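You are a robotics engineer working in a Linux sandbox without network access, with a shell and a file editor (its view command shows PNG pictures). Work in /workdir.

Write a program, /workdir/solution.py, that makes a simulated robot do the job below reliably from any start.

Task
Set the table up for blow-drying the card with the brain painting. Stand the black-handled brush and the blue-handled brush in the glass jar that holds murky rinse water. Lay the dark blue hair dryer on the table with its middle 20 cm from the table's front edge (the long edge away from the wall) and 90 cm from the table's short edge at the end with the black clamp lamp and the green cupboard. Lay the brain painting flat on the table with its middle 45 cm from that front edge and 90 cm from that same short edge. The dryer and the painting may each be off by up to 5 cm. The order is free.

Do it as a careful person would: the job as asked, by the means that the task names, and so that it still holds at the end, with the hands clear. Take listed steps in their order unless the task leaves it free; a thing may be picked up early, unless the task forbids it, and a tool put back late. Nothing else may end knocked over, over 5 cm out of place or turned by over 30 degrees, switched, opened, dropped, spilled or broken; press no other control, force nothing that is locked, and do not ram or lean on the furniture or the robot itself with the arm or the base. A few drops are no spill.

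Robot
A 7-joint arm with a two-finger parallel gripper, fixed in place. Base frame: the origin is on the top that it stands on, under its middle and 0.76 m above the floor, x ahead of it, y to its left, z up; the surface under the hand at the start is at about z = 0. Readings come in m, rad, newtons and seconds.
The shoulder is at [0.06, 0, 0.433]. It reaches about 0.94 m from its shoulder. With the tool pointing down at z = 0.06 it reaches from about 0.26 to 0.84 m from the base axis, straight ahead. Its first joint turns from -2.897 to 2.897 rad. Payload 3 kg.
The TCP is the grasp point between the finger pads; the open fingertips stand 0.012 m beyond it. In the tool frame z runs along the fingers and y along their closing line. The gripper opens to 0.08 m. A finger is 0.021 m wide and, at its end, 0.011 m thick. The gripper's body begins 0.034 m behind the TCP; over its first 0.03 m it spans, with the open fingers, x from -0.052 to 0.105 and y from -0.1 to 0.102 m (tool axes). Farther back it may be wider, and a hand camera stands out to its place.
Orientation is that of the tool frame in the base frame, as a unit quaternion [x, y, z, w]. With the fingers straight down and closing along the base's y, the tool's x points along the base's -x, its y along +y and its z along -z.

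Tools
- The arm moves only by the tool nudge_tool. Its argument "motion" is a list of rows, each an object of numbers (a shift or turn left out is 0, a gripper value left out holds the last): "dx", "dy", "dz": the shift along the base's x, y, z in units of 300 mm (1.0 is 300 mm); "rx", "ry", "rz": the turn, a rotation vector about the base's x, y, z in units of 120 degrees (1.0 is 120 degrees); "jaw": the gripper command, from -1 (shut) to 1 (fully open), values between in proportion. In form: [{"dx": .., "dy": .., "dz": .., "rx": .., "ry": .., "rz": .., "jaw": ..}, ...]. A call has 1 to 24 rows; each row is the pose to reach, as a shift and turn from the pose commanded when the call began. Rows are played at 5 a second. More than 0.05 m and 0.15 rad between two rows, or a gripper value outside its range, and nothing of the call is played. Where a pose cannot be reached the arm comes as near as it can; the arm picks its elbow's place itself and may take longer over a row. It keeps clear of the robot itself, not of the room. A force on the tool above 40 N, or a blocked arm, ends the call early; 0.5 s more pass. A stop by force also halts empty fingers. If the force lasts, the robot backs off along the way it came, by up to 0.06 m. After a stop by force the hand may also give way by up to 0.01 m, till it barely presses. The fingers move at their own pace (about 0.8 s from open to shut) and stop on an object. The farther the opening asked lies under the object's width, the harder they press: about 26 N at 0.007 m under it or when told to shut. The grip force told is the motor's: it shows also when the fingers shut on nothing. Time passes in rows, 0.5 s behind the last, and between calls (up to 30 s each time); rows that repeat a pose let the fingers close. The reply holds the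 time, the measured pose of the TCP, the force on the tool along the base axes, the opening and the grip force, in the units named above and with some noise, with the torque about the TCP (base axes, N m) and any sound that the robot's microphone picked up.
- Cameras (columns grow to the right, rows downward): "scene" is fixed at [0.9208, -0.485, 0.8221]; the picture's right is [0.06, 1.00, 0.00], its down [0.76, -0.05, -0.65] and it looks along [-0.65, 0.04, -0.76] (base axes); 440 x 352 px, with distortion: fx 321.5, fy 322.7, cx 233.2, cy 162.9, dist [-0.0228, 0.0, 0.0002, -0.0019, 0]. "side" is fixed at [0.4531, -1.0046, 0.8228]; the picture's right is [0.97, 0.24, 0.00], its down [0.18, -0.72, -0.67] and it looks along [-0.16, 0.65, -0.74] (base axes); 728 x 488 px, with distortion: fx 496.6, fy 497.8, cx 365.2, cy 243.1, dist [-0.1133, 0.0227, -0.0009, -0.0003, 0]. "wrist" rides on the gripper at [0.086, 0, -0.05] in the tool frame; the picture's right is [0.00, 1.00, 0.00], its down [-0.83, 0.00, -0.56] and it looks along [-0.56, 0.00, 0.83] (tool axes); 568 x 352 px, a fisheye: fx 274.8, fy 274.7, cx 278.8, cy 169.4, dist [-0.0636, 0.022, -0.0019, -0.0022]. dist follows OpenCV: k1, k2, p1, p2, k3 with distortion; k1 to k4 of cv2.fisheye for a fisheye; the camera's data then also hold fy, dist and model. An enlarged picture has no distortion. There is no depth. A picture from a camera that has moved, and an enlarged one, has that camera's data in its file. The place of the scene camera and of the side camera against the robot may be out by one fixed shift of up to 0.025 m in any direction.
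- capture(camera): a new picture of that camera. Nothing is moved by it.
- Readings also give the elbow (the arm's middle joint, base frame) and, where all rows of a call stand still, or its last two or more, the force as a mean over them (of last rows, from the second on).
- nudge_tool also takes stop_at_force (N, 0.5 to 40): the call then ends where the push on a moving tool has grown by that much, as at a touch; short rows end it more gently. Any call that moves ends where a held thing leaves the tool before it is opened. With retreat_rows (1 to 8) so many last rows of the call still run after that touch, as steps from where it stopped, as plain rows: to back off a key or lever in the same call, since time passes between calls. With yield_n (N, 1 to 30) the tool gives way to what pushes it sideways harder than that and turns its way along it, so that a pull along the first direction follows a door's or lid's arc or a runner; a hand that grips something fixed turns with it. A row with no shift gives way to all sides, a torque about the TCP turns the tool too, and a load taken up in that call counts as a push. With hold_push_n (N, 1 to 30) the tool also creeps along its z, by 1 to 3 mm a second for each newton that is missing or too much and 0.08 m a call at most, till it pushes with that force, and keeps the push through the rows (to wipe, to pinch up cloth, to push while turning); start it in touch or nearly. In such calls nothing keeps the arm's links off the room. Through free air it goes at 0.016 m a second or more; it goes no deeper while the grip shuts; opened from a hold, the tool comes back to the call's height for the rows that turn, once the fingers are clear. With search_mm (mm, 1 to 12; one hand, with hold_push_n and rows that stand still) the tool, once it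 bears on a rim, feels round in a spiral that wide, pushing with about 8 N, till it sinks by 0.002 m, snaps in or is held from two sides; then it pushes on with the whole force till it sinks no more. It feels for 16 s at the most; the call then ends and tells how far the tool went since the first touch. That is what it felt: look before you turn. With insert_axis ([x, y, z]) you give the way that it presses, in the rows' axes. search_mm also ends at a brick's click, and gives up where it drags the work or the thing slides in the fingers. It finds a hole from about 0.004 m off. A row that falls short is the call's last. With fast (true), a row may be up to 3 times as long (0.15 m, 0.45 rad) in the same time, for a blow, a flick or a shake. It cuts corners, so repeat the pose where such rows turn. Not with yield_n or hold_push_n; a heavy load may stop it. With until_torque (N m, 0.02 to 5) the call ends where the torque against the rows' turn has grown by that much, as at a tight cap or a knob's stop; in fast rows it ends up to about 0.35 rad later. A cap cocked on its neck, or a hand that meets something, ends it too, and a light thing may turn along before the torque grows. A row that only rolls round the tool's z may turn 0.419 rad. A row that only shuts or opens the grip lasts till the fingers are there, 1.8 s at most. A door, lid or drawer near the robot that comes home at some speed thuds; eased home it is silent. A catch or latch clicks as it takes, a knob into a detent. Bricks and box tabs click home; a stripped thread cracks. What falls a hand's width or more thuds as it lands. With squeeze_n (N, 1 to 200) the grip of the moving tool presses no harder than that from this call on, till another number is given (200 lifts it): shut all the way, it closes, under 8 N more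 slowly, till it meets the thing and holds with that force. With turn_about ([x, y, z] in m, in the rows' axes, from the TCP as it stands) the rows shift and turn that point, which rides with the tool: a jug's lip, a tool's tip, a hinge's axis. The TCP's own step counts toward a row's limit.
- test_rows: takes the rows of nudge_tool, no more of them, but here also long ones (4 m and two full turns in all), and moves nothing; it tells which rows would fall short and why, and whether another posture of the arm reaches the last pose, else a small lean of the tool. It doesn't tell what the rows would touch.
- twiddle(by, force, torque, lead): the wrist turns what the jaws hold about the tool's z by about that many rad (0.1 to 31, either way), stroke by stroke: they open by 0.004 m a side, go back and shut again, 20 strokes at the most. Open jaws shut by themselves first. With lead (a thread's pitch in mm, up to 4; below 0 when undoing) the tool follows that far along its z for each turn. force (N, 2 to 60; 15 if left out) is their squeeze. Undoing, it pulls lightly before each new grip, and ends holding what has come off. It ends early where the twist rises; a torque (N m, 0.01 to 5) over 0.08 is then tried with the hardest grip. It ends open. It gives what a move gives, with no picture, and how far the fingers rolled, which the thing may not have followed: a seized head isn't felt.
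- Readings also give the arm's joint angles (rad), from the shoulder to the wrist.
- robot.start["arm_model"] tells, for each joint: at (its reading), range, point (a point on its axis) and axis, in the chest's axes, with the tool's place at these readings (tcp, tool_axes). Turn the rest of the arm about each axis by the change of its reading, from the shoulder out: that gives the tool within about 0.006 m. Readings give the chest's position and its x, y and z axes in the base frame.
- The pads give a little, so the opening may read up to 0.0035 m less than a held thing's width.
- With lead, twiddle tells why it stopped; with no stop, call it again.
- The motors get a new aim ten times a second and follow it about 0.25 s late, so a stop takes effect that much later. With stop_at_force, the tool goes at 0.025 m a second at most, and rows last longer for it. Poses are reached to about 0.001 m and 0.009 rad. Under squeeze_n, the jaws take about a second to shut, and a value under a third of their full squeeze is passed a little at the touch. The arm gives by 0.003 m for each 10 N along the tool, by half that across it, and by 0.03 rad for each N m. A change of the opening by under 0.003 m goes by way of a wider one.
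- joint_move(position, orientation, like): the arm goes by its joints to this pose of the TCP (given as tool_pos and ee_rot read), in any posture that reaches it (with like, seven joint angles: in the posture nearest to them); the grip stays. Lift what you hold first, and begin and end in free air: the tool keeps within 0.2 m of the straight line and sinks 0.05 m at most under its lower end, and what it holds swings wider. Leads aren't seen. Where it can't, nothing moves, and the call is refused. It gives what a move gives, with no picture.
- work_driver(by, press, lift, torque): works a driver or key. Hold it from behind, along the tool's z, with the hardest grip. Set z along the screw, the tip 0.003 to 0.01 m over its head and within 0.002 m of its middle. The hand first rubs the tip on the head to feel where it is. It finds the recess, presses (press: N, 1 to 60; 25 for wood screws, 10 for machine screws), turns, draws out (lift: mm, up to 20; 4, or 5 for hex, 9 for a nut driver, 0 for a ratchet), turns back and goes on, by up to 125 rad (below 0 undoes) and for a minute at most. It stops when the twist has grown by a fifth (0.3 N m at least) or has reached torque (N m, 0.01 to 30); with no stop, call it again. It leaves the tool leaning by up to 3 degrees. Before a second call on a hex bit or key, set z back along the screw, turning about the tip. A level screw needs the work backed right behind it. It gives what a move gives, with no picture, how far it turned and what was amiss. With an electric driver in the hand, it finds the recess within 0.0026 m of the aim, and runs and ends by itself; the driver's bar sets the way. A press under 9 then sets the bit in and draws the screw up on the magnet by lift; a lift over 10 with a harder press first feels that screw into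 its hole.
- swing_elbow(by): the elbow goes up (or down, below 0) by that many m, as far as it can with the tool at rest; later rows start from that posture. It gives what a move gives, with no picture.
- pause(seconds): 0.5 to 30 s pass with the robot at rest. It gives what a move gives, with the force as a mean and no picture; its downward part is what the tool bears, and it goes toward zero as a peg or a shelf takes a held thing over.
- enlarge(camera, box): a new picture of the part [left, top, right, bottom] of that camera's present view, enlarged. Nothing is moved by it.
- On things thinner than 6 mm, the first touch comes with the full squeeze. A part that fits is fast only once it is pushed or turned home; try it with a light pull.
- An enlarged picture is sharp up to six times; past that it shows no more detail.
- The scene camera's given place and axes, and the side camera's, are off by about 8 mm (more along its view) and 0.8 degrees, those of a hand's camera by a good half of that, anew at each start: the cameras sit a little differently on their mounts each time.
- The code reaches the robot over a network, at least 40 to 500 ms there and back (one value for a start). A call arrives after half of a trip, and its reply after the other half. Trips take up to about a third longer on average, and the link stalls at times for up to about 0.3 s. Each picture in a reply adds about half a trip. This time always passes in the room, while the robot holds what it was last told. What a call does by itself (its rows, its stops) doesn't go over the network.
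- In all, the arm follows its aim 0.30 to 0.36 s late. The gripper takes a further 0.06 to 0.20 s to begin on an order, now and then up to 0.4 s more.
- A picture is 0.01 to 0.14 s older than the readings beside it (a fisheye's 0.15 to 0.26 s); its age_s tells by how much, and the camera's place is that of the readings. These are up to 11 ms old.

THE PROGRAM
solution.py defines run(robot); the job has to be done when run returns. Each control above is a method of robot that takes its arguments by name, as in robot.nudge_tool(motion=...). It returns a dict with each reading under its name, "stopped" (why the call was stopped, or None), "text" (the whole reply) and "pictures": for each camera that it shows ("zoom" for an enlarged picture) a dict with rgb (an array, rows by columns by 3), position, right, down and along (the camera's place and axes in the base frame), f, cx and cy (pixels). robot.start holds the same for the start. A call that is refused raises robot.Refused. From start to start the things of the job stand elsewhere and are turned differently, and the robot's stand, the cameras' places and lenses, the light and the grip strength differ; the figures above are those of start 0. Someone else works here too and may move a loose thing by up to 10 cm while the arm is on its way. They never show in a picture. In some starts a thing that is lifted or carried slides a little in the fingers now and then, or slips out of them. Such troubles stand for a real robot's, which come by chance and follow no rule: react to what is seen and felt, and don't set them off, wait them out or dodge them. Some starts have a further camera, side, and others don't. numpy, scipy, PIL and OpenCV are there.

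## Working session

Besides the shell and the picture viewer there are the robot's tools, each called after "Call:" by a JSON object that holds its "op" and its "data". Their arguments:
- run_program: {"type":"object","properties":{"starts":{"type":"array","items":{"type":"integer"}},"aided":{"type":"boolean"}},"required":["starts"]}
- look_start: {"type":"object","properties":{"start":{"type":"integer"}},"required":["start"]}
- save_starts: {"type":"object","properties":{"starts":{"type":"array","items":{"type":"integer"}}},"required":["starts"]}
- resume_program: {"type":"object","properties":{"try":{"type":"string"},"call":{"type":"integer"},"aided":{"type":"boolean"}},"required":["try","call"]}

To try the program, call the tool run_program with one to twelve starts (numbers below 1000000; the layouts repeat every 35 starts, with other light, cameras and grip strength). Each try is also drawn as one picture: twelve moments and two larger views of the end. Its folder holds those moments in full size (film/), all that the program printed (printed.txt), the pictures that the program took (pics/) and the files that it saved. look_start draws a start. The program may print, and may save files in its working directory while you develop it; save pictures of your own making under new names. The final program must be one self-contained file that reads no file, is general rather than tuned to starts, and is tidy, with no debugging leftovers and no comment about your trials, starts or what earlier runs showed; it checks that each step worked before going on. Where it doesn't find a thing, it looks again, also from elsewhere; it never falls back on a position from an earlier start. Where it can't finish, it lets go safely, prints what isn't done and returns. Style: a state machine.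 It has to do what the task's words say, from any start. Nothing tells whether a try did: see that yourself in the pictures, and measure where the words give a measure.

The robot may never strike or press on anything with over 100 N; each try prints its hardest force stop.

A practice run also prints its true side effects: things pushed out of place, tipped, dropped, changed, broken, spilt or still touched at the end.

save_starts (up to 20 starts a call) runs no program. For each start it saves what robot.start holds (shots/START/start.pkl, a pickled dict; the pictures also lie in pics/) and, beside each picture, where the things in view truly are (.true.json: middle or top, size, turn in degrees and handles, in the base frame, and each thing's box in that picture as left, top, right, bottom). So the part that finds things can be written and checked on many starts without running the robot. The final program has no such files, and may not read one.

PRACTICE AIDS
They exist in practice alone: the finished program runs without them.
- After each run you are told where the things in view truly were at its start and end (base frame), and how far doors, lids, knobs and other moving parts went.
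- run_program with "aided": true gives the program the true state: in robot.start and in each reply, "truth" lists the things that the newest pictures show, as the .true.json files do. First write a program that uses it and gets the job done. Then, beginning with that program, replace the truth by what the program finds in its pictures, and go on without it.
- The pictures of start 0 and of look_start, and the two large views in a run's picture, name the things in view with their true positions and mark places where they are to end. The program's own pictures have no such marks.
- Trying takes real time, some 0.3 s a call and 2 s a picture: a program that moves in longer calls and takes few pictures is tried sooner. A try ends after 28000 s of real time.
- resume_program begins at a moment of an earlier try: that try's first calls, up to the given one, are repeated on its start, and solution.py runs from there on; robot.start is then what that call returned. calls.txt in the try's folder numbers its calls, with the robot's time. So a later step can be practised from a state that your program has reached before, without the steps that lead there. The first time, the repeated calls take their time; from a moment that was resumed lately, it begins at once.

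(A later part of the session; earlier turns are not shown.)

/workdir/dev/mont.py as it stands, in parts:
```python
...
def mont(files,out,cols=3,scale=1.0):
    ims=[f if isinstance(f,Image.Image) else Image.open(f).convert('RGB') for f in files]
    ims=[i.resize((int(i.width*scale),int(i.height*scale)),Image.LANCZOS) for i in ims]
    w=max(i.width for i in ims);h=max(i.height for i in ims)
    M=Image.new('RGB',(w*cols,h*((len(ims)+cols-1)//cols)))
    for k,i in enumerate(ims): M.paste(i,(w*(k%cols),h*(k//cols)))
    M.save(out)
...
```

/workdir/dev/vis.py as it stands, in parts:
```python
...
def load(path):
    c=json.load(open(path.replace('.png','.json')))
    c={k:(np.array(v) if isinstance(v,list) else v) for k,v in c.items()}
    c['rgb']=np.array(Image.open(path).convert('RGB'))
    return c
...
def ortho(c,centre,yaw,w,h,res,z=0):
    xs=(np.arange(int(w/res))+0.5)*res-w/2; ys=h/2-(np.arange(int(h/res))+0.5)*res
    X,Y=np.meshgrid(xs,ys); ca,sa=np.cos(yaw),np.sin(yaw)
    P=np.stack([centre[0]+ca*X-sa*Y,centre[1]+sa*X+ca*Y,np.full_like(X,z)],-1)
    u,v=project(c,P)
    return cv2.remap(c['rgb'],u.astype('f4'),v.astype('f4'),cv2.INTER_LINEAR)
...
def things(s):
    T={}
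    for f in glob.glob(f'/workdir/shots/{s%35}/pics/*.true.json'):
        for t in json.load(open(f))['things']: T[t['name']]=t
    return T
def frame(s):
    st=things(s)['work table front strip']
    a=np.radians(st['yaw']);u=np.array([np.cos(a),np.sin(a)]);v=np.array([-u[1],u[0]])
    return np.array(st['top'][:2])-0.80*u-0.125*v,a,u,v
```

```bash
cd /workdir; sed -n 421,830p dev/job.py
```

```text
        rotations = tool(yaw, np.arcsin(hold.direction[2]) + lean - np.pi / 2, hold.direction[0] > 0)
        above = jar + aside[:, None] * heading(yaw + np.pi / 2) + 0.135 * UP - rotations @ hold.tip
        inside = above + 0.045 * np.tan(lean)[:, None] * heading(yaw) + (depth - 0.135)[:, None] * UP
        away = inside - 0.09 * rotations[:, :, 2]
        crowding = np.min([gap(placed(hold.spheres(), position, rotations), scene.standing_spheres())
                           for position in np.linspace(above, inside, 6)], 0)
        bearing = np.degrees(np.abs(wrap(yaw - np.arctan2(*(camera - jar)[1::-1]))))
        workplaces = [scene.table.point(DRYER_GOAL), *(seen.place for seen in (scene.dryer, *scene.lying.values()) if seen)]
        overhang = cdist(jar - 0.07 * heading(yaw), workplaces).min(1)
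        costs = (3 * np.abs(lean - np.radians(15)) + 20 * np.abs(aside) + 40 * depth + 2 * ramp(crowding, 0.004, -0.006)
                 + 3 * ramp(np.abs(bearing - 105), 30, 75) + ramp(overhang, 0.25, 0.1))
        return self.best_path(choices, costs, [above, (above + inside) / 2, inside, away], [rotations] * 4,
                              BRUSH_OPENING, scene.obstacles())

    def dryer_grasps(self):
        """Grips on the barrel's waist, as deep as the palm allows: their costs, positions and rotations."""
        seen = self.scene.dryer
        flip, tilt, roll = combinations((0, 1), np.radians([15, 8, 0]), np.radians([0, -12, 12, -24, 24, -34, 34]))
        rotations = tool(seen.yaw, tilt, flip, roll)
        waist = np.tile(seen.place + about_z(seen.yaw) @ DRYER_GRIP, (len(flip), 1))
        back = 0.001 - hand_gap(waist, rotations, HAND, self.scene.dryer_spheres())
        positions = waist - back[:, None] * rotations[:, :, 2]
        fit = (back < 0.007) & (hand_height(positions, rotations, hand_boxes(OPEN)) > 0.003)
        return (3 * np.abs(roll) - tilt)[fit], positions[fit], rotations[fit]

    def dryer_carries(self, hindered):
        """Ways to carry the dryer to its goal, or else aside from the grasps it hinders: costs, and poses along each."""
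        scene, table, seen = self.scene, self.scene.table, self.scene.dryer
        shape = dryer_shape(seen.side)
        spots = [DRYER_GOAL]
        if hindered:
            spots += list(combinations(np.arange(0.6, 1.11, 0.07), np.arange(0.12, 0.45, 0.07), [0.0]).T)
        spot, handle, lift = combinations(range(len(spots)), np.radians(np.arange(-180, 46, 15)), (0.05, 0.13, 0.22))
        turn = handle - wrap(seen.yaw - table.yaw - seen.side * np.radians(81))
        end = table.point(np.array(spots)[spot.astype(int)]) - about_z(seen.yaw + turn) @ (seen.side * DRYER_MIDDLE)
        start, end = seen.place + about_z(seen.yaw) @ DRYER_GRIP * FLAT, end + about_z(seen.yaw + turn) @ DRYER_GRIP * FLAT
        share = np.array([0.0, *np.linspace(0, 1, 7), 1.0])
        turns = share * turn[:, None]
        places = (start + share[:, None] * (end - start)[:, None] - about_z(seen.yaw + turns) @ DRYER_GRIP * FLAT
                  + np.outer(lift, [0, *[1] * 7, 0])[..., None] * UP)
        bodies = placed(shape, places, about_z(seen.yaw + turns))
        across = table.local(bodies[:, -1, :, :3])[..., 1]
        room = gap(bodies, np.vstack([scene.jar_spheres(), scene.standing_spheres()]))
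        free = (room[:, 1:].min(1) > np.minimum(0.03, room[:, 0] - 0.005)) & (across.min(1) > 0.05) & (across.max(1) < 0.5)
        free &= gap(bodies[:, -1], scene.flat_spheres()) > 0
        for grasp in hindered:
            free &= hand_gap(grasp.positions[-1], grasp.rotations[-1], hand_boxes(OPEN), bodies[:, -1]) > 0.04
        costs = (1.2 * (np.abs(handle) - 0.4).clip(0) + 0.3 * np.abs(turn) + 25 * lift + 4 * (spot > 0)
                 + 3 * np.linalg.norm(end - start, axis=1))
        return costs[free], places[free], turns[free]

    def dryer_move(self, hindered):
        """Down to the grip, up, across, down and away."""
        grasp_costs, grasps, grasp_rotations = self.dryer_grasps()
        carry_costs, places, turns = self.dryer_carries(hindered)
        if not len(grasp_costs) or not len(carry_costs):
            return None
        grasp, carry = choices = combinations(range(len(grasp_costs)), np.argsort(carry_costs)[:150]).astype(int)
        rotations = list((about_z(turns[carry]) @ grasp_rotations[grasp, None]).swapaxes(0, 1))
        offsets = about_z(turns[carry]) @ (grasps[grasp] - self.scene.dryer.place)[:, None, :, None]
        positions = list((places[carry] + offsets[..., 0]).swapaxes(0, 1))
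        hover, away = (positions[k] - 0.16 * rotations[k][:, :, 2] for k in (0, -1))
        return self.best_path(choices, grasp_costs[grasp] + carry_costs[carry], [hover, *positions, away],
                              [rotations[0], *rotations, rotations[-1]], OPEN, self.scene.obstacles(with_dryer=False))

    def card_slide(self):
        """Down onto two opposite corners of the card, across to its goal and up."""
        seen = self.scene.card
        corner, off = choices = combinations(np.radians([45, 135, 225, 315]), np.radians([0, -12, 12]))
        yaw = seen.yaw + corner + off
        start, end = (np.tile(place + 0.014 * UP, (len(yaw), 1)) for place in (seen.place, self.scene.table.point(CARD_GOAL)))
        pads = combinations((-0.01, 0.0, 0.01), (-0.05, -0.042, 0.042, 0.05))
        costs = 5 * np.abs(off) + 10 * self.scene.clutter.under(np.column_stack([start[:, :2], yaw]), *pads).mean(1)
        positions = [start + 0.14 * UP, *np.linspace(start, end, 4), end + 0.14 * UP]
        return self.best_path(choices, costs, positions, [tool(yaw)] * 6, OPEN, self.scene.obstacles())


class State(Enum):
    FIND_TABLE = auto()
    SURVEY = auto()
    CHOOSE = auto()
    GRASP_BRUSH = auto()
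    STAND_BRUSH = auto()
    GRASP_DRYER = auto()
    LAY_DRYER = auto()
    SLIDE_CARD = auto()
    RECOVER = auto()
    FINISH = auto()


TABLE_VIEWS = ((0.52, -0.14, 0), (0.52, -0.32, 90), (0.3, -0.4, -90), (0.1, -0.42, -135), (-0.05, -0.42, -90))
SURVEY_SPOTS = (((0.53, 0.15), (0.8, 0.12), (1.05, 0.2), (0.9, 0.46), (0.62, 0.45)),
                ((0.36, 0.12), (0.67, 0.2), (0.93, 0.12), (1.15, 0.4), (0.86, 0.34), (0.76, 0.56), (0.48, 0.4)))
TOLERANCE, LAST_TOLERANCE = 0.025, 0.045
MOST_FAILURES, MOST_CHOICES, MOST_IDLE_SURVEYS = 12, 40, 3


class Job:
    """One method for each state; each returns the next state or raises Failure."""

    def __init__(self, robot):
        self.robot = robot
        self.arm = Arm(robot)
        self.eyes = Eyes(robot, self.arm)
        self.scene = Scene()
        self.planner = Planner(Kinematics(robot.start), self.arm, self.scene)
        self.direction = self.path = self.brush = self.hold = None
        self.table_shots = []
        self.carrying_dryer = False
        self.failures = self.choices = self.idle_surveys = 0

    def travel(self, path):
        """Go through free air to the start of a path."""
        if path is None:
            raise Failure("the arm finds no pose for the next step")
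        postures = self.planner.route(path.joints, self.hold.spheres() if self.hold else NOTHING)
        if len(postures):
            for position, rotation, joints in zip(*self.planner.kinematics.forward(postures)[:2], postures):
                self.arm.swing(position, rotation, joints)
        self.arm.swing(path.positions[0], path.rotations[0], path.joints)

    def face(self, spot, distance=0.37, yaws=CIRCLE, slant=0.0):
        """Point the wrist camera at a spot; False if it cannot be."""
        path = self.planner.viewpoint(spot, distance, yaws, slant)
        if path:
            self.travel(path)
        return bool(path)

    def look_for(self, find, near):
        """Look down on a place and find a thing around it."""
        return find([self.eyes.wrist(), self.eyes.wrist(zoom=True)], (near, 0.0, 0.28, 0.28)) if self.face(near) else None

    def hover(self, known, find, slack, symmetry=1):
        """Look at a thing from the start of its path and trim the path to it; False if it has been moved."""
        self.travel(self.path)
        seen = find([self.eyes.wrist()], (known.place, 0.0, 0.24, 0.24))
        if not seen:
            seen = self.look_for(find, known.place)
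            if not seen:
                raise Failure("a thing is no longer where it was seen")
            self.travel(self.path)
        turn = wrap(symmetry * (seen.yaw - known.yaw)) / symmetry
        unmoved = np.linalg.norm(seen.place - known.place) < slack and abs(turn) < 0.12
        self.path.positions = seen.place + (self.path.positions - known.place) @ about_z(turn).T
        self.path.rotations = about_z(turn) @ self.path.rotations
        known.place, known.yaw, known.side = seen.place, seen.yaw, seen.side
        return unmoved

    def inspect_jar(self):
        """Look at the jar from two sides to see which brushes stand in it."""
        scene, views, yaws = self.scene, [], CIRCLE
        for _ in range(2):
            if not self.face(scene.jar.place + 0.1 * UP, 0.3, yaws, np.radians(20)):
                raise Failure("the jar cannot be looked at")
            views.append(self.eyes.wrist(zoom=True))
            yaws = np.arctan2(*(scene.jar.place - views[0].place)[1::-1]) + np.radians(np.arange(75, 286, 15))
        scene.jar = find_jar(views, (scene.jar.place, 0.0, 0.16, 0.16)) or scene.jar
        found = {brush: find_standing(views, scene.jar.place, brush) for brush in BRUSHES}
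        scene.standing = {brush: ends for brush, ends in found.items() if ends}

    def head_for_table(self):
        """Find roughly where the table runs, and bring the hand over it, away from the lamps."""
        pictures = self.robot.start["pictures"]
        self.direction = table_direction([View(pictures["scene"]), View(pictures["wrist"])])
        if self.direction is None:
            self.arm.move(self.arm.position, about_z(np.radians(50)) @ self.arm.rotation)
            self.direction = table_direction([View(pictures["scene"]), self.eyes.wrist()])
        if self.direction is None:
            raise Failure("the hair dryer is not in sight")
        radius = np.linalg.norm(self.arm.position * FLAT)
        if wrap(np.arctan2(*self.arm.position[1::-1]) - self.direction) > np.radians(-10):
            self.arm.move(radius * heading(self.direction - np.radians(10)) + self.arm.position[2] * UP)

    def find_table(self):
        """Calibrate the cameras on the table's stains, and find its front edge and the short edge by the robot."""
        if self.direction is None:
            self.head_for_table()
        ahead = about_z(self.direction)
        for x, y, yaw in TABLE_VIEWS:
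            spot = ahead @ [x, y, 0] + min(self.failures, 2) * self.planner.random.uniform(-0.04, 0.04, 3) * FLAT
            if self.face(spot, 0.45, self.direction + np.radians([yaw, yaw - 15, yaw + 15])):
                self.table_shots.append(self.eyes.shoot())
        self.eyes.wrist_error = np.zeros(6)
        error = camera_error([self.eyes.develop(shot) for shot in self.table_shots], ahead @ [0.4, -0.2, 0])
        if error is None:
            raise Failure("the wrist camera's views of the table do not agree")
        self.eyes.wrist_error = error
        views = [self.eyes.develop(shot) for shot in self.table_shots]
        front = find_edge(views, (ahead @ [0.35, -0.42, 0], self.direction, 0.35, 0.25), np.radians(span(25, 0.5)))
        if not front:
            raise Failure("the table's front edge is not in sight")
        along, across = heading(front.yaw), heading(front.yaw + np.pi / 2)
        foot = (front.place @ across) * across
        for back, inward, yaw in ((0.15, 0.05, 180), (0.1, 0.1, 135)):
            if self.face(foot - back * along + inward * across, 0.42, front.yaw + np.radians([yaw, yaw + 20]), 0.3):
                views.append(self.eyes.wrist())
        short = find_edge(views, (foot - 0.25 * along + 0.1 * across, front.yaw - np.pi / 2, 0.09, 0.3), np.zeros(1))
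        if not short:
            raise Failure("the table's short edge is not in sight")
        self.scene.table = Table(foot + (short.place @ along) * along, front.yaw)
        error = camera_error([self.eyes.overview()], self.scene.table.point([0.7, 0.25, 0]), views)
        if error is not None:
            self.eyes.scene_error = error
        return State.SURVEY

    def survey(self):
        """Look the table over and find everything anew; repeated surveys look from other places."""
        scene, wide, close = self.scene, [], []
        for spot in SURVEY_SPOTS[self.idle_surveys % 2]:
            if self.face(scene.table.point([*spot, 0])):
                wide.append(self.eyes.wrist())
                close.append(self.eyes.wrist(zoom=True))
        area = (scene.table.point([0.78, 0.35, 0]), scene.table.yaw, 0.52, 0.37)
        scene.dryer, scene.card, scene.jar = (find(wide + close, area) for find in (find_dryer, find_card, find_jar))
        if scene.jar:
            self.inspect_jar()
        for view in close:
            view.hide(np.vstack([scene.dryer_spheres(), scene.standing_spheres()]))
        scene.clutter = Chart(area, 0.004, 0.002).paint(close, lacquer)
        found = {brush: find_brush(close, area, brush) for brush in BRUSHES if brush not in scene.standing}
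        scene.lying = {brush: seen for brush, seen in found.items() if seen}
        self.idle_surveys += 1
        return State.CHOOSE

    def choose(self):
        """The brushes come first, as the dryer might cover them; the card comes last, as the cord might drag it."""
        scene, planner = self.scene, self.planner
        self.choices += 1
        if not scene.remaining(TOLERANCE):
            return State.FINISH if self.idle_surveys else State.SURVEY
        if self.choices > MOST_CHOICES:
            return State.FINISH
        if not (scene.jar and scene.dryer) and self.idle_surveys < 2:
            return State.SURVEY
        for self.brush in scene.lying if scene.jar else ():
            self.path = planner.brush_grasp(self.brush)
            if self.path:
                return State.GRASP_BRUSH
        if len(scene.lying) + len(scene.standing) < len(BRUSHES) and self.idle_surveys < 2:
            return State.SURVEY
        hindered = list(filter(None, (planner.brush_grasp(brush, with_dryer=False) for brush in scene.lying if scene.jar)))
        if scene.dryer and (hindered or not scene.dryer_is_placed(TOLERANCE)):
            self.path = planner.dryer_move(hindered)
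            if self.path:
                return State.GRASP_DRYER
        if scene.card and not scene.card_is_placed(TOLERANCE):
            self.path = planner.card_slide()
            if self.path:
                return State.SLIDE_CARD
        return State.SURVEY if self.idle_surveys < MOST_IDLE_SURVEYS else State.FINISH

    def grasp_brush(self):
        arm, brush, path, seen = self.arm, self.brush, self.path, self.scene.lying[self.brush]
        if not self.hover(seen, lambda views, area: find_brush(views, area, brush), 0.01):
            return State.CHOOSE
        self.idle_surveys = 0
        arm.grip(BRUSH_OPENING)
        arm.move(path.positions[0], path.rotations[0])
        arm.touch_down(path.positions[-1])
        arm.grip(0.0)
        if not 0.0015 < arm.opening < 0.009:
            raise Failure(f"the fingers have not closed on the {brush.name}")
        _, _, skew, reach = path.choice
        direction = heading(seen.yaw + skew)
        tip = seen.place + (brush.butt + reach) * heading(seen.yaw) + (brush.length - reach) * direction + 0.004 * UP
        self.hold = Hold(brush, (tip - arm.position) @ arm.rotation, direction @ arm.rotation)
        del self.scene.lying[brush]
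        arm.move(path.positions[0], step=0.02)
        return State.STAND_BRUSH

    def measure_hold(self, view):
        """How the brush really lies in the plane between the fingers; None if the view does not show it."""
        arm, hold = self.arm, self.hold
        direction, normal = arm.rotation @ hold.direction, arm.rotation[:, 1]
        normal = normal * np.sign(normal @ (view.place - arm.position))
        axes = np.column_stack([direction, np.cross(normal, direction), normal])
        origin = arm.position - 0.004 * normal
        seen = find_brush([view.reframed(origin, axes)], (np.array([0.05, 0.0, 0.0]), 0.0, 0.2, 0.13), hold.brush)
        if not seen:
            return None
        tip = axes @ (seen.place + hold.brush.tip * heading(seen.yaw))
        return Hold(hold.brush, tip @ arm.rotation, axes @ heading(seen.yaw) @ arm.rotation)

    def watch_jar(self):
        """Check with the scene camera that the jar and the held brush are as planned; note it where they are not."""
        jar = self.scene.jar
        view = self.eyes.scene(jar.place + (self.arm.position[2] / 2) * UP, 0.2)
        hold, seen = self.measure_hold(view), find_jar([view], (jar.place, 0.0, 0.16, 0.16))
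        slid = bool(hold) and np.linalg.norm(hold.tip - self.hold.tip) > 0.007
        moved = bool(seen) and np.linalg.norm(seen.place - jar.place) > 0.007
        if slid:
            self.hold = hold
        if moved:
            self.scene.standing = {brush: tuple(end + seen.place - jar.place for end in ends)
                                   for brush, ends in self.scene.standing.items()}
            self.scene.jar = seen
        return not (slid or moved)

    def stand_brush(self):
        arm, brush = self.arm, self.brush
        for _ in range(4):
            path = self.planner.insertion(self.hold, self.eyes.overview().place, CIRCLE)
            self.travel(path)
            if self.watch_jar():
                break
        else:
            raise Failure(f"the {brush.name} cannot be lined up with the jar")
        arm.feel(path.positions[2], 3, 0.02)
        self.watch_jar()
        arm.grip(BRUSH_OPENING)
        self.hold = None
        arm.move(path.positions[3], step=0.015)
        arm.move(arm.position + 0.05 * UP)
        arm.grip(OPEN)
        self.inspect_jar()
        if brush not in self.scene.standing:
            raise Failure(f"the {brush.name} is not seen standing in the jar")
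        return State.CHOOSE

    def grasp_dryer(self):
        arm, path = self.arm, self.path
        if not self.hover(self.scene.dryer, find_dryer, 0.012):
            return State.CHOOSE
        self.idle_surveys = 0
        arm.move(path.positions[0], path.rotations[0])
        arm.feel(path.positions[1], 5, 0.008)
        arm.grip(0.0)
        if not 0.05 < arm.opening < 0.07:
            raise Failure("the fingers have not closed on the dryer's waist")
        self.carrying_dryer = True
        arm.move(path.positions[2], step=0.012)
        return State.LAY_DRYER

    def lay_dryer(self):
        arm, path = self.arm, self.path
        for position, rotation in zip(path.positions[4:-2:2], path.rotations[4:-2:2]):
            arm.move(position, rotation, step=0.02)
        self.set_dryer_down()
        arm.move(path.positions[-1])
        self.scene.dryer = self.look_for(find_dryer, arm.position * FLAT)
        if not self.scene.dryer:
            raise Failure("the dryer is not seen where it was laid")
        return State.CHOOSE

    def set_dryer_down(self):
        self.arm.feel(self.arm.position * FLAT + (self.path.positions[1, 2] - 0.003) * UP, 7, 0.04)
        self.arm.grip(OPEN)
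        self.carrying_dryer = False

    def slide_card(self):
        arm, path, goal = self.arm, self.path, self.scene.table.point(CARD_GOAL)
        if not self.hover(self.scene.card, find_card, 0.012, symmetry=4):
            return State.CHOOSE
        self.idle_surveys = 0
        arm.move(path.positions[0], path.rotations[0])
        arm.touch_down(path.positions[1])
        arm.move(goal + arm.position[2] * UP, step=0.008, hold_push_n=5)
        arm.move(arm.position + 0.14 * UP)
        self.scene.card = find_card([self.eyes.wrist()], (goal, 0.0, 0.24, 0.24))
        if not self.scene.card_is_placed(TOLERANCE):
            raise Failure("the card has not come along to its place")
        return State.CHOOSE

    def let_go(self):
        """Set down what the hand holds, and lift the open hand clear."""
        arm = self.arm
        try:
            if self.carrying_dryer and arm.opening > 0.02:
                self.set_dryer_down()
            elif self.hold and arm.opening > 0.0015:
                self.travel(self.path)
                arm.feel(self.path.positions[-1], 4, 0.02)
        finally:
            self.hold, self.carrying_dryer = None, False
            arm.grip(BRUSH_OPENING if arm.opening < BRUSH_OPENING + 0.005 else OPEN)
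            if arm.position[2] < 0.2:
                arm.play(arm.position - 0.08 * arm.rotation[:, 2], arm.rotation, 0.015)
                arm.play(arm.position * FLAT + 0.26 * UP, arm.rotation, 0.02)
            arm.grip(OPEN)

    def recover(self):
        self.let_go()
        if self.failures >= MOST_FAILURES:
            return State.FINISH
        return State.SURVEY if self.scene.table else State.FIND_TABLE

    def step(self, state):
        try:
            return getattr(self, state.name.lower())()
        except (Failure, self.robot.Refused) as failure:
            print(f"{state.name}: {failure}")
            self.failures += 1
            self.planner.variety = min(0.4 * self.failures, 1.5)
            return State.RECOVER if self.failures <= MOST_FAILURES + 1 else State.FINISH


def run(robot):
    job = Job(robot)
    state = State.FIND_TABLE
    while state is not State.FINISH:
        state = job.step(state)
    remaining = job.scene.remaining(LAST_TOLERANCE)
    print("Not done: " + "; ".join(remaining) if remaining else "Done.")
```

```bash
cd /workdir; cat dev/harness.py dev/build.py dev/e1.py dev/p1.py dev/calls.py; ls runs; nproc
```

```text
"""development only: records replies, logs states and truth"""
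import pickle, time, numpy as np, cv2, traceback
class Rec:
    def __init__(s,robot):
        s._r=robot; s.start=robot.start; s.Refused=robot.Refused; s.calls=[]; s.tag=''; s.truth={}; s.clock=0; s.notes=[]; s.pics={}
        s.note(robot.start)
    def note(s,rep):
        for t in rep.get('truth') or []: s.truth[t['name']]=t
        s.clock=rep.get('clock',s.clock)
    def __getattr__(s,name):
        f=getattr(s._r,name)
        def call(**kw):
            try: rep=f(**kw)
            except s.Refused as e:
                s.calls.append(dict(name=name,kw=kw,refused=str(e),tag=s.tag)); raise
            s.note(rep); r=dict(rep)
            r['pictures']={k:dict(p,rgb=cv2.imencode('.png',p['rgb'])[1]) for k,p in (rep.get('pictures') or {}).items()}
            for k,p in (rep.get('pictures') or {}).items(): s.pics[id(p)]=(len(s.calls),k,p)
            s.calls.append(dict(name=name,kw=kw,rep=r,tag=s.tag))
            if rep.get('stopped'): s.log('   stop:',rep['stopped'][11:62],rep.get('tool_pos'),rep.get('force'))
            if name=='nudge_tool' and 'jaw' in kw['motion'][0]: s.log('   grip %.2f -> %.4f'%(kw['motion'][0]['jaw'],rep['opening']))
            return rep
        return call
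    def log(s,*a): print('[%3d %5.0f]'%(len(s.calls),s.clock),*a,file=s.file,flush=True)
class Replay:
    class Refused(Exception): pass
    class End(BaseException): pass
        d=pickle.load(open(path,'rb')); s.start=d['start']; s._calls=d['calls']; s.i=0
    def __getattr__(s,name):
        def call(**kw):
            if s.i>=len(s._calls) or s._calls[s.i]['name']!=name: raise s.End(s.i,name)
            c=s._calls[s.i]; s.i+=1
            if 'refused' in c: raise s.Refused(c['refused'])
            return decode(c['rep'])
        return call
def decode(rep):
    return dict(rep,pictures={k:dict(p,rgb=cv2.imdecode(p['rgb'],1)) for k,p in rep['pictures'].items()})
def wrap(G,logname='log.txt',save=True):
    inner=G['run']
    def run(robot):
        np.set_printoptions(precision=3,suppress=True,linewidth=170)
        rec=Rec(robot); rec.file=open(logname,'w'); jobs=[]; t0=time.time()
        fits=[]; bf=G['best_fit']
        def best_fit(*a):
            r=bf(*a); fits.append(r[1]); return r
        G['best_fit']=best_fit
        names={'blue-handled brush':'round brush','black-handled brush':'flat brush'}
        def hook(name):
            f=G[name]
            def g(views,area,*a):
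                fits.clear(); t=time.time(); r=f(views,area,*a); err=''
                T=rec.truth; hd=G['heading']
                plain=lambda x:x.name if hasattr(x,'blue') else x
                rec.notes.append(dict(name=name,tag=rec.tag,call=len(rec.calls),area=area,args=[plain(x) for x in a],truth=dict(T),hand=(jobs[0].arm.position,jobs[0].arm.rotation),held=jobs[0].hold is not None,
                    views=[(rec.pics[id(v.lens)][:2],v.place,v.axes,cv2.imencode('.png',np.isnan(v.rgb[...,0]).astype('u1'))[1]) for v in views if id(v.lens) in rec.pics]))
                if r is not None and name in('find_jar','find_card'):
                    t_=T.get({'find_jar':'rinse water jar','find_card':'brain painting'}[name])
                    if t_: err=(r.place-t_['centre'])[:2]*1000
                if r is not None and name=='find_dryer' and 'hair dryer' in T:
                    t_=T['hair dryer']; err=np.append((r.place+G['about_z'](r.yaw)@[0,-0.071*r.side,0]-t_['centre'])[:2]*1000,np.degrees(G['wrap'](r.yaw-np.radians(t_['yaw']))))
                if r is not None and name=='find_brush' and names[a[0].name] in T and jobs[0].hold is None:
                    b=a[0]; t_=T[names[b.name]]; err=np.append((r.place+(b.tip+b.butt)/2*hd(r.yaw)-t_['centre'])[:2]*1000,np.degrees(G['wrap'](r.yaw-np.radians(t_['yaw']))))
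                if r is not None and name=='find_standing' and names[a[0].name] in T:
                    err=((r[0]+r[1])/2-T[names[a[0].name]]['centre'])*1000
                if not isinstance(err,str): err='err '+str(np.round(err).astype(int))
                rec.log('  ',name,a[0].name[:5] if a and hasattr(a[0],'name') else '',len(views),'score %.2f'%max(fits,default=0),'NONE' if r is None else '',err,'%.1fs'%(time.time()-t))
                return r
            G[name]=g
        for n in('find_jar','find_card','find_dryer','find_brush','find_standing','find_edge'): hook(n)
        Job=G['Job']; step=Job.step
        def logged(job,state):
            if not jobs: jobs.append(job)
            rec.tag=state.name; rec.log(state.name,job.brush.name if 'BRUSH' in state.name else '',job.path.choice if job.path is not None and state.name[:4] in('GRAS','SLID') else '')
            r=step(job,state)
            if state.name=='FIND_TABLE' and job.scene.table and 'work table front strip' in rec.truth:
                st=rec.truth['work table front strip']; y=np.radians(st['yaw']); R=G['about_z'](y)
                rec.log('   table err',np.round((job.scene.table.point(np.array([.9,.3,0]))-(st['top']+R@[.1,.175,0]))@R*1000)[:2],'yaw %.2f'%np.degrees(job.scene.table.yaw-y))
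            return r
        Job.step=logged
        if hasattr(Job,'measure_hold'):
            mh=Job.measure_hold
            def measure(job,view):
                rec.notes.append(dict(name='hold',call=len(rec.calls),truth=dict(rec.truth),hand=(job.arm.position,job.arm.rotation),hold=(job.hold.brush.name,job.hold.tip,job.hold.direction),jar=job.scene.jar.place,views=[(rec.pics[id(view.lens)][:2],view.place,view.axes,None)]))
                r=mh(job,view); h=job.hold; t=rec.truth.get(names[h.brush.name]); a=job.arm
                mid=lambda h:(h.tip-h.brush.length/2*h.direction)
                rec.log('   hold: seen-believed tip',None if r is None else np.round((r.tip-h.tip)*1000),'true-believed mid',None if not t else np.round(((t['centre']-a.position)@a.rotation-mid(h))*1000),'true-seen',None if not t or r is None else np.round(((t['centre']-a.position)@a.rotation-mid(r))*1000),'open %.4f'%a.opening)
                return r
            Job.measure_hold=measure
        pr=print
        def both(*a,**k): pr(*a,**k); rec.log('PRINT',*a)
        G['print']=both
        try: inner(rec)
        except Exception:
            rec.log(traceback.format_exc()); raise
        finally:
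            rec.log('END real %.0fs'%(time.time()-t0))
            if save: pickle.dump(dict(start=rec.start,calls=rec.calls,notes=rec.notes),open('rec.pkl','wb'))
    return run

def dataset(pattern,name):
    """yields (run, note, views)"""
    import glob,sight
    for f in sorted(glob.glob('/workdir/runs/'+pattern+'/rec.pkl')):
        d=pickle.load(open(f,'rb'))
        for n in d.get('notes',[]):
            if n['name']!=name: continue
            vs=[]
            for (i,k),place,axes,mask in n['views']:
                v=sight.View(decode(d['calls'][i]['rep'])['pictures'][k]); v.place,v.axes=place,axes
                if mask is not None: v.rgb[cv2.imdecode(mask,0)>0]=np.nan
                vs.append(v)
            yield f.split('/')[-2],n,vs
import sys
src=open('/workdir/dev/sight.py').read().rstrip()+'\n\n\n'+open('/workdir/dev/job.py').read().split('# BEGIN\n')[1]
if '--dev' in sys.argv:
    src+='\n\nimport sys; sys.path.insert(0,"/workdir/dev"); import harness; run=harness.wrap(globals())\n'
open('/workdir/solution.py','w').write(src)
# margins of find_brush
import sys; sys.path.insert(0,'/workdir/dev')
import sight; from v1 import *; import ds,pickle,time
def cases(pattern,old=True):
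    if old:
        errs=pickle.load(open('/workdir/tmp/errs.pkl','rb'))
        for s in ds.surveys():
            d=ds.load(s); vs=[]
            y=np.radians(d['T']['hair dryer']['yaw']); import job
            sp=job.placed(job.dryer_shape(1),np.array(d['T']['hair dryer']['centre'])*FLAT+about_z(y)@[0,.071,0],about_z(y))
            for sh in d['shots']:
                if sh['tag'][0]=='Z':
                    v=View(sh['pic'],errs[s]); v.hide_hand(sh['p'],sh['R'],sh['opening']); v.hide(sp); vs.append(v)
            for b in BRUSHES: yield 'old%d'%s,b,vs,(d['o']+d['R']@[.78,.35,0],d['yaw'],.52,.37),d['T']
    for run,n,vs in harness.dataset(pattern,'find_brush'):
        if not n['held']: yield run+':%d'%n['call'],B[n['args'][0]],vs,n['area'],n['truth']
def margins(b,vs,area,T):
    got={}
    def bp(score,seeds,yaws,*a,**k): got.update(score=score,seeds=seeds,yaws=yaws,a=a)
    keep=sight.best_pose; sight.best_pose=bp; sight.find_brush(vs,area,b); sight.best_pose=keep
    t=T[NAMES[b.name]]; y=np.radians(t['yaw']); o=np.array(t['centre'])*FLAT-(b.tip+b.butt)/2*heading(y)
    near=lambda p:(np.linalg.norm(p[:,:2]-o[:2],axis=1)<0.03)&(np.abs(wrap(p[:,2]-y))<0.25)
    tr=best_fit(lambda p:got['score'](p)*near(p),np.array([[*o[:2],y]]),(0.002,0.002,0.03))
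    f=keep(lambda p:got['score'](p)*~near(p),got['seeds'],got['yaws'],0.002,0.03,least=-1)
    margins.info=[]
    for p in (tr[0],[*f.place[:2],f.yaw]) if f else ():
        got['score'](np.array([p])); margins.info.append(getattr(sight.find_brush,'info',''))
    return tr[1],(f.score if f else 0),f
if __name__=='__main__':
    which=sys.argv[2] if len(sys.argv)>2 else 'b'
    out=[]
    for name,b,vs,area,T in cases(sys.argv[1],len(sys.argv)<4):
        if b.name.startswith(which):
            t,f,_=margins(b,vs,area,T); out.append('%s %s%d %.2f/%.2f'%(name.replace('_start','s'),b.name[:3],len(vs),t,f)+(str(margins.info) if t<0.55 or f>0.33 else ''))
    print(' | '.join(out))
# planner on true layouts
import sys; sys.path.insert(0,'/workdir/dev')
from job import *
import vis,time,types
np.set_printoptions(precision=2,suppress=True,linewidth=200)
NAMES={'round brush':BRUSHES[0],'flat brush':BRUSHES[1]}
def true_scene(T,table):
    sc=Scene(); sc.table=table
    c=lambda n:np.array(T[n]['centre'])*FLAT
    sc.jar=Sighting(c('rinse water jar'),0,1)
    y=np.radians(T['hair dryer']['yaw']); sc.dryer=Sighting(c('hair dryer')+about_z(y)@[0,0.071,0],y,1)
    k=np.array(T['brain painting']['corners']); sc.card=Sighting(c('brain painting'),np.arctan2(*(k[1]-k[0])[1::-1]),1)
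    for n,b in NAMES.items():
        y=np.radians(T[n]['yaw']); sc.lying[b]=Sighting(c(n)-(b.tip+b.butt)/2*heading(y),y,1)
    sc.clutter=Chart((table.corner,0,.01,.01),0,0.002)
    return sc
def setup(s):
    st=vis.start(s); o,a,u,v=vis.frame(s)
    sc=true_scene(vis.things(s),Table(np.array([*o,0]),a))
    arm=Arm(types.SimpleNamespace(start=st))
    return st,sc,Planner(Kinematics(st),arm,sc)
def simulate(s,st,sc,P):
    out=[]; t=time.time(); cam=np.array(st['pictures']['scene']['position'])
    for it in range(6):
        for b in list(sc.lying):
            p=P.brush_grasp(b)
            if p: break
        else: p=None
        if p:
            seen=sc.lying.pop(b); _,_,skew,reach=p.choice; d=heading(seen.yaw+skew)
            tip=seen.place+(b.butt+reach)*heading(seen.yaw)+(b.length-reach)*d+0.004*UP
            h=Hold(b,(tip-p.positions[-1])@p.rotations[-1],d@p.rotations[-1])
            P.arm.joints=p.joints
            q=P.insertion(h,cam,CIRCLE)
            out.append('%s f%d t%d s%d e%d'%(b.name[:4],p.choice[0],round(np.degrees(p.choice[1])),round(np.degrees(skew)),reach*1000))
            if q is None: out.append('NOINS'); continue
            try: r=len(P.route(q.joints,h.spheres()))
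            except Failure: r='NOROUTE'
            out.append('b%d l%d d%d r%s;'%(np.degrees(abs(wrap(q.choice[0]-np.arctan2(*(cam-sc.jar.place)[1::-1])))),round(np.degrees(q.choice[1])),q.choice[3]*1000,r))
            e=-heading(q.choice[0]); f=sc.jar.place-0.031*e+0.008*UP
            sc.standing[b]=(f,f+b.length*unit(0.062*e+0.097*UP)); P.arm.joints=q.joints
            continue
        way=list(filter(None,(P.brush_grasp(b,False) for b in sc.lying)))
        if way or not sc.dryer_is_placed(0.02):
            p=P.dryer_move(way)
            if not p: out.append('NODRYER'); break
            R=p.rotations[-1]@p.rotations[0].T; turn=np.arctan2(R[1,0],R[0,0])
            sc.dryer=Sighting((p.positions[-2]-R@(p.positions[1]-sc.dryer.place))*FLAT,sc.dryer.yaw+turn,1)
            out.append('%s h%d t%d lean%d up%d;'%('dry' if sc.dryer_is_placed(.01) else 'PARK',round(np.degrees(wrap(sc.dryer.yaw-sc.table.yaw))-81),np.degrees(turn),np.degrees(np.arccos(-p.rotations[0][2,2])),round(100*(p.positions[2,2]-p.positions[1,2]))))
            continue
        break
    if sc.lying: out.append('LEFT')
    out.append('card' if P.card_slide() else 'NOCARD')
    return ' '.join(out)+' %.0fs'%(time.time()-t)
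if __name__=='__main__':
    for s in map(int,sys.argv[1:]) if sys.argv[1:] else range(35):
        print(s,simulate(s,*setup(s)),flush=True)
import sys,pickle,numpy as np
d=pickle.load(open(sys.argv[1]+'/rec.pkl','rb')); prev=0
for i,c in enumerate(d['calls'],1):
    r=c.get('rep',{}); 
    if int(sys.argv[2])<=i<=int(sys.argv[3]):
        kw={k:(len(v) if k=='motion' else v) for k,v in c['kw'].items() if k not in('position','orientation','like')}
        print(i,c['name'][:7],kw,'dt %.1f'%(r.get('clock',prev)-prev),r.get('tool_pos',''),r.get('force',''),r.get('opening',''),(r.get('stopped') or c.get('refused') or '')[:60], r.get('joint angles','') if len(sys.argv)>4 else '')
    prev=r.get('clock',prev)
003_start0
004_start0
005_start0
006_start1
006_start20
006_start3
006_start4
007_start10
007_start16
007_start22
007_start29
007_start7
008_start0
008_start2
008_start3
009_start41
009_start44
009_start46
009_start48
009_start51
009_start55
009_start56
009_start57
009_start58
010_start0
011_start0
011_start2
011_start5
011_start7
2
```

```bash
cd /workdir/dev; time python3 e1.py '011*' bla 2>&1 | tail -3; cat v1.py ds.py
```

```text
old0 bla3 0.77/0.36[[76, 91, 92, 100, 0, 100], [74, 99, 46, 22, 0, 100]] | old2 bla3 0.65/0.46[[77, 77, 89, 100, 0, 100], [84, 91, 57, 71, 55, 100]] | old3 bla3 0.00/0.27[[46, 56, 0, 0, 0, 100], [23, 71, 63, 100, 33, 98]] | old41 bla3 0.75/0.33 | old44 bla3 0.79/0.26 | old46 bla3 0.77/0.49[[84, 99, 70, 100, 0, 100], [49, 89, 60, 99, 31, 100]] | old48 bla3 0.91/0.28 | old51 bla3 0.85/0.25 | old55 bla3 0.67/0.21 | old56 bla3 0.12/0.27[[80, 83, 10, 0, 0, 100], [85, 93, 22, 91, 70, 100]] | old57 bla3 0.90/0.41[[90, 99, 90, 100, 0, 100], [51, 66, 74, 100, 0, 100]] | old58 bla3 0.80/0.43[[84, 93, 86, 100, 0, 100], [84, 92, 30, 84, 0, 100]] | 011s0:61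 bla5 0.71/0.43[[65, 90, 94, 100, 0, 100], [41, 97, 46, 98, 0, 100]] | 011s0:95 bla1 0.74/0.33[[87, 99, 63, 100, 0, 100], [78, 97, 59, 0, 0, 100]] | 011s0:139 bla5 0.70/0.40[[68, 93, 82, 100, 0, 100], [40, 96, 41, 99, 0, 100]] | 011s0:143 bla1 0.64/0.23 | 011s2:53 bla5 0.65/0.50[[70, 84, 83, 100, 0, 100], [80, 87, 49, 86, 44, 100]] | 011s2:90 bla1 0.00/0.35[[0, 0, 60, 100, 0, 100], [70, 77, 37, 78, 39, 100]] | 011s2:229 bla5 0.53/0.35[[81, 86, 46, 98, 0, 100], [36, 94, 39, 94, 0, 100]] | 011s2:233 bla1 0.65/0.35[[79, 99, 56, 97, 0, 100], [50, 92, 29, 96, 0, 100]] | 011s5:62 bla5 0.84/0.40[[80, 98, 91, 100, 0, 100], [41, 95, 43, 94, 0, 100]] | 011s5:66 bla1 0.38/0.31[[89, 99, 66, 0, 0, 100], [50, 47, 83, 100, 0, 100]] | 011s5:107 bla5 0.83/0.41[[78, 99, 88, 100, 38, 100], [42, 96, 43, 95, 0, 100]] | 011s5:111 bla1 0.32/0.39[[72, 92, 64, 0, 21, 100], [35, 94, 48, 97, 0, 100]] | 011s5:153 bla5 0.78/0.43[[78, 99, 77, 100, 39, 100], [43, 97, 47, 93, 0, 100]] | 011s5:157 bla1 0.32/0.39[[84, 100, 47, 0, 39, 100], [43, 93, 42, 93, 0, 100]] | 011s7:63 bla5 0.86/0.42[[80, 98, 95, 100, 0, 100], [40, 96, 46, 100, 0, 100]] | 011s7:111 bla5 0.79/0.33 | 011s7:149 bla1 0.33/0.20[[92, 99, 48, 0, 0, 100], [47, 30, 97, 100, 0, 100]]
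import sys; sys.path.insert(0,'/workdir/dev')
from sight import *; import harness,mont
from PIL import Image
NAMES={'blue-handled brush':'round brush','black-handled brush':'flat brush'}
B={b.name:b for b in BRUSHES}
def im(x): return Image.fromarray(np.nan_to_num(x).clip(0,255).astype('u1'))
def rgbchart(views,area,step=0.001,z=0.004):
    return np.stack([Chart(area,z,step).paint(views,lambda c:c[...,k]).map for k in range(3)],-1)[::-1]
if __name__=='__main__':
    out=[]
    for run,n,vs in harness.dataset('011_start2','find_brush'):
        if n['args'][0].startswith('black') and not n['held'] and n['call']<100:
            c=np.array(n['truth']['flat brush']['centre'])
            out.append(im(rgbchart(vs,(c+[0.03,0.05,0],0.785,0.22,0.15),0.0006)))
            if len(vs)==1: out.append(im(vs[0].rgb))
    mont.mont(out,'/workdir/tmp/a.png',2)
import glob,pickle,numpy as np
def surveys():
    out={}
    for f in sorted(glob.glob('/workdir/runs/00[89]_start*/survey.pkl')):
        s=int(f.split('start')[1].split('/')[0]); out[s]=f
    return out
def load(s):
    d=pickle.load(open(surveys()[s],'rb'))
    T={t['name']:t for t in d['start']['truth']}
    for sh in d['shots']: T.update({t['name']:t for t in sh['truth']})
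    d['T']=T
    st=T['work table front strip']; a=np.radians(st['yaw'])
    R=np.array([[np.cos(a),-np.sin(a),0],[np.sin(a),np.cos(a),0],[0,0,1]])
    d['yaw']=a; d['R']=R; d['o']=np.array(st['top'])-R@[0.8,0.125,0]
    return d
real	1m30.829s
user	1m24.623s
sys	0m9.943s
```

```bash
cd /workdir/dev; time python3 p1.py 2>&1 | tail -36
```

```text
0 blue f1 t10 s0 e36 b102 l15 d18 r3; blac f0 t18 s15 e28 b102 l15 d18 r3; dry h15 t-15 lean15 up5; card 5s
1 blue f0 t10 s0 e36 b78 l15 d18 r3; blac f0 t10 s0 e45 b78 l15 d18 r3; dry h15 t-81 lean15 up5; card 5s
2 blue f1 t10 s0 e36 b82 l15 d18 r3; blac f1 t0 s0 e45 b82 l15 d18 r3; dry h-15 t63 lean0 up5; card 4s
3 blue f1 t10 s0 e56 b130 l15 d18 r3; blac f0 t10 s0 e45 b130 l15 d18 r3; dry h-45 t121 lean23 up5; card 4s
4 blue f0 t10 s0 e36 b80 l15 d18 r3; blac f0 t10 s0 e45 b80 l15 d18 r3; dry h15 t-133 lean11 up5; card 4s
5 blac f1 t10 s0 e45 b91 l15 d18 r3; NODRYER LEFT NOCARD 2s
6 blue f1 t10 s0 e36 b131 l15 d18 r3; blac f0 t10 s0 e45 b93 l15 d18 r3; dry h0 t-11 lean15 up5; card 4s
7 blue f1 t10 s0 e36 b84 l15 d18 r5; blac f1 t10 s0 e45 b84 l15 d18 r3; dry h15 t1 lean28 up5; card 3s
8 blue f0 t0 s0 e56 b89 l15 d35 r3; blac f1 t10 s0 e45 b89 l15 d18 r5; dry h0 t2 lean15 up5; card 4s
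9 blue f0 t10 s0 e36 b96 l15 d18 r3; blac f1 t10 s0 e45 b128 l15 d18 r3; dry h15 t-48 lean15 up5; card 4s
10 blue f1 t10 s0 e36 b83 l15 d18 r3; blac f0 t10 s0 e45 b83 l15 d18 r3; dry h-15 t151 lean7 up5; card 3s
11 blue f0 t10 s0 e36 b79 l15 d18 r2; blac f0 t10 s0 e45 b79 l15 d18 r3; dry h-15 t145 lean8 up5; card 4s
12 blue f1 t10 s0 e36 b126 l15 d18 r3; blac f1 t10 s0 e45 b126 l15 d18 r3; dry h-15 t47 lean14 up5; card 5s
13 blue f0 t10 s0 e36 b76 l15 d18 r3; blac f0 t10 s0 e45 b76 l15 d18 r3; dry h15 t-72 lean15 up5; card 5s
14 blue f1 t10 s0 e36 b79 l15 d18 r5; blac f1 t0 s0 e56 b109 l15 d35 r3; dry h15 t-78 lean0 up5; card 4s
15 blue f1 t10 s0 e36 b127 l15 d18 r3; blac f1 t10 s0 e45 b127 l15 d18 r3; dry h15 t-45 lean8 up5; card 4s
16 blue f0 t10 s0 e36 b97 l15 d18 r3; blac f1 t10 s0 e45 b82 l15 d18 r3; dry h15 t-4 lean15 up5; card 5s
17 blue f1 t10 s0 e36 b75 l15 d18 r3; blac f0 t10 s0 e45 b75 l15 d18 r3; dry h15 t3 lean28 up5; card 4s
18 blue f0 t18 s0 e36 b121 l15 d18 r3; blac f1 t10 s0 e45 b121 l15 d18 r3; dry h-15 t58 lean15 up5; card 4s
19 blue f1 t10 s0 e36 b80 l15 d18 r7; blac f0 t10 s0 e45 b80 l15 d18 r3; dry h-15 t151 lean14 up5; card 4s
20 blue f0 t10 s0 e36 b88 l15 d18 r3; blac f0 t10 s0 e45 b88 l15 d18 r3; dry h15 t8 lean34 up5; card 4s
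21 blue f1 t10 s0 e36 b82 l15 d18 r5; blac f0 t10 s0 e45 b82 l15 d18 r3; dry h-15 t73 lean0 up5; card 3s
22 blue f1 t10 s30 e70 b101 l15 d35 r3; blac f0 t10 s0 e45 b101 l15 d18 r3; dry h0 t2 lean15 up5; card 4s
23 blue f1 t10 s30 e36 b133 l15 d18 r3; blac f0 t10 s0 e45 b91 l15 d18 r3; dry h-75 t96 lean34 up5; card 4s
24 blue f0 t10 s0 e36 b96 l15 d18 r3; blac f1 t10 s0 e45 b81 l15 d18 r3; dry h-60 t114 lean23 up5; card 5s
25 blue f1 t18 s0 e36 b112 l15 d18 r2; blac f0 t10 s0 e45 b127 l15 d18 r3; dry h15 t-80 lean0 up5; card 3s
26 blue f1 t10 s0 e36 b83 l15 d18 r2; blac f0 t10 s0 e45 b83 l15 d18 r3; dry h-15 t32 lean15 up5; card 3s
27 blue f1 t10 s0 e45 b130 l15 d18 r3; blac f1 t10 s0 e45 b130 l15 d18 r3; dry h15 t-76 lean0 up5; card 3s
28 blue f0 t10 s0 e36 b89 l15 d18 r3; blac f1 t10 s0 e45 b120 l15 d35 r3; dry h15 t-71 lean7 up5; card 4s
29 blue f0 t10 s0 e36 b86 l15 d18 r3; blac f0 t10 s0 e45 b86 l15 d18 r3; dry h-15 t69 lean15 up5; card 3s
30 blac f1 t10 s0 e45 b137 l15 d18 r3; dry h0 t-11 lean15 up5; LEFT card 5s
31 blac f1 t10 s0 e45 b80 l15 d18 r3; NODRYER LEFT NOCARD 3s
32 blue f1 t10 s0 e36 b87 l15 d18 r3; blac f0 t10 s0 e45 b87 l15 d18 r3; dry h15 t-12 lean15 up5; card 3s
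33 blue f1 t10 s0 e36 b76 l15 d18 r3; blac f0 t10 s0 e45 b76 l15 d18 r2; dry h15 t-33 lean14 up5; card 4s
34 blue f0 t10 s0 e36 b75 l15 d18 r3; blac f1 t10 s0 e45 b75 l15 d18 r3; dry h0 t-9 lean15 up5; card 3s
real	2m15.225s
user	2m8.042s
sys	0m6.837s
```

```bash
cd /workdir/dev; cat vis.py; cat mont.py; ls ../shots/5 ../shots/5/pics
```

```text
import numpy as np, cv2, json
from PIL import Image
def load(path):
    c=json.load(open(path.replace('.png','.json')))
    c={k:(np.array(v) if isinstance(v,list) else v) for k,v in c.items()}
    c['rgb']=np.array(Image.open(path).convert('RGB'))
    return c
def project(c,P):
    P=np.asarray(P,float)-c['position']
    x,y,z=P@c['right'],P@c['down'],P@c['along']
    d=c.get('dist'); m=c.get('model')
    if m=='fisheye':
        r=np.hypot(x,y); t=np.arctan2(r,z); t2=t*t
        s=t*(1+t2*(d[0]+t2*(d[1]+t2*(d[2]+t2*d[3]))))/np.maximum(r,1e-9)
        a,b=x*s,y*s; ok=t<1.15
    else:
        ok=z>0.01; z=np.maximum(z,0.01); a,b=x/z,y/z
        if d is not None:
            r2=a*a+b*b; ok&=r2<1.5; k=1+r2*(d[0]+r2*(d[1]+r2*d[4]))
            a,b=a*k+2*d[2]*a*b+d[3]*(r2+2*a*a),b*k+d[2]*(r2+2*b*b)+2*d[3]*a*b
    u=c['cx']+c['f']*a; v=c['cy']+c.get('fy',c['f'])*b
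    return np.where(ok,u,-1e4),np.where(ok,v,-1e4)
def ortho(c,centre,yaw,w,h,res,z=0):
    xs=(np.arange(int(w/res))+0.5)*res-w/2; ys=h/2-(np.arange(int(h/res))+0.5)*res
    X,Y=np.meshgrid(xs,ys); ca,sa=np.cos(yaw),np.sin(yaw)
    P=np.stack([centre[0]+ca*X-sa*Y,centre[1]+sa*X+ca*Y,np.full_like(X,z)],-1)
    u,v=project(c,P)
    return cv2.remap(c['rgb'],u.astype('f4'),v.astype('f4'),cv2.INTER_LINEAR)
def grid(im,w,h,res,step=0.02):
    im=im.copy()
    for k in range(-50,51):
        x=int((k*step+w/2)/res); y=int((h/2-k*step)/res)
        ov=im.copy()
        cv2.line(ov,(x,0),(x,im.shape[0]),(0,255,0),1); cv2.line(ov,(0,y),(im.shape[1],y),(0,255,0),1)
        im=cv2.addWeighted(ov,0.4,im,0.6,0)
        cv2.putText(im,str(int(round(k*step*1000))),(x+2,12),0,0.4,(255,255,0)); cv2.putText(im,str(int(round(k*step*1000))),(2,y-2),0,0.4,(255,255,0))
    return im
import glob,pickle
def start(s):
    return pickle.load(open(f'/workdir/shots/{s}/start.pkl','rb'))
def things(s):
    T={}
    for f in glob.glob(f'/workdir/shots/{s%35}/pics/*.true.json'):
        for t in json.load(open(f))['things']: T[t['name']]=t
    return T
def frame(s):
    st=things(s)['work table front strip']
    a=np.radians(st['yaw']);u=np.array([np.cos(a),np.sin(a)]);v=np.array([-u[1],u[0]])
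    return np.array(st['top'][:2])-0.80*u-0.125*v,a,u,v
import sys
from PIL import Image
def mont(files,out,cols=3,scale=1.0):
    ims=[f if isinstance(f,Image.Image) else Image.open(f).convert('RGB') for f in files]
    ims=[i.resize((int(i.width*scale),int(i.height*scale)),Image.LANCZOS) for i in ims]
    w=max(i.width for i in ims);h=max(i.height for i in ims)
    M=Image.new('RGB',(w*cols,h*((len(ims)+cols-1)//cols)))
    for k,i in enumerate(ims): M.paste(i,(w*(k%cols),h*(k//cols)))
    M.save(out)
if __name__=='__main__':
    mont(sys.argv[4:],sys.argv[1],int(sys.argv[2]),float(sys.argv[3]))
../shots/5:
pics
start.pkl

../shots/5/pics:
000_scene.json
000_scene.png
000_scene.true.json
000_side.json
000_side.png
000_side.true.json
000_wrist.json
000_wrist.png
000_wrist.true.json
```

```bash
cd /workdir/dev; cat > o1.py <<'E'
import sys; sys.path.insert(0,'/workdir/dev')
import vis,mont,numpy as np,glob,os
from PIL import Image
out=[]
for s in map(int,sys.argv[1:]):
    o,a,u,v=vis.frame(s)
    f=f'/workdir/shots/{s}/pics/000_side.png'
    for f in (f'/workdir/shots/{s}/pics/000_scene.png',):
        c=vis.load(f)
        out.append(Image.fromarray(vis.ortho(c,o+0.8*u+0.33*v,a,1.0,0.72,0.0018,0.01)))
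    T=vis.things(s); R=np.array([u,v])
    print(s,{n[:6]:(np.round(R@(np.array(T[n]['centre'][:2])-o),3).tolist(),round(T[n]['yaw']-np.degrees(a))) for n in ('hair dryer','round brush','flat brush','rinse water jar','brain painting')})
mont.mont(out,'/workdir/tmp/a.png',3)
E
python3 o1.py 5 30 31 3 21 22
```

```text
Traceback (most recent call last):
  File "/workdir/dev/o1.py", line 12, in <module>
    print(s,{n[:6]:(np.round(R@(np.array(T[n]['centre'][:2])-o),3).tolist(),round(T[n]['yaw']-np.degrees(a))) for n in ('hair dryer','round brush','flat brush','rinse water jar','brain painting')})
                                                                                  ~~~~^^^^^^^
KeyError: 'yaw'
```

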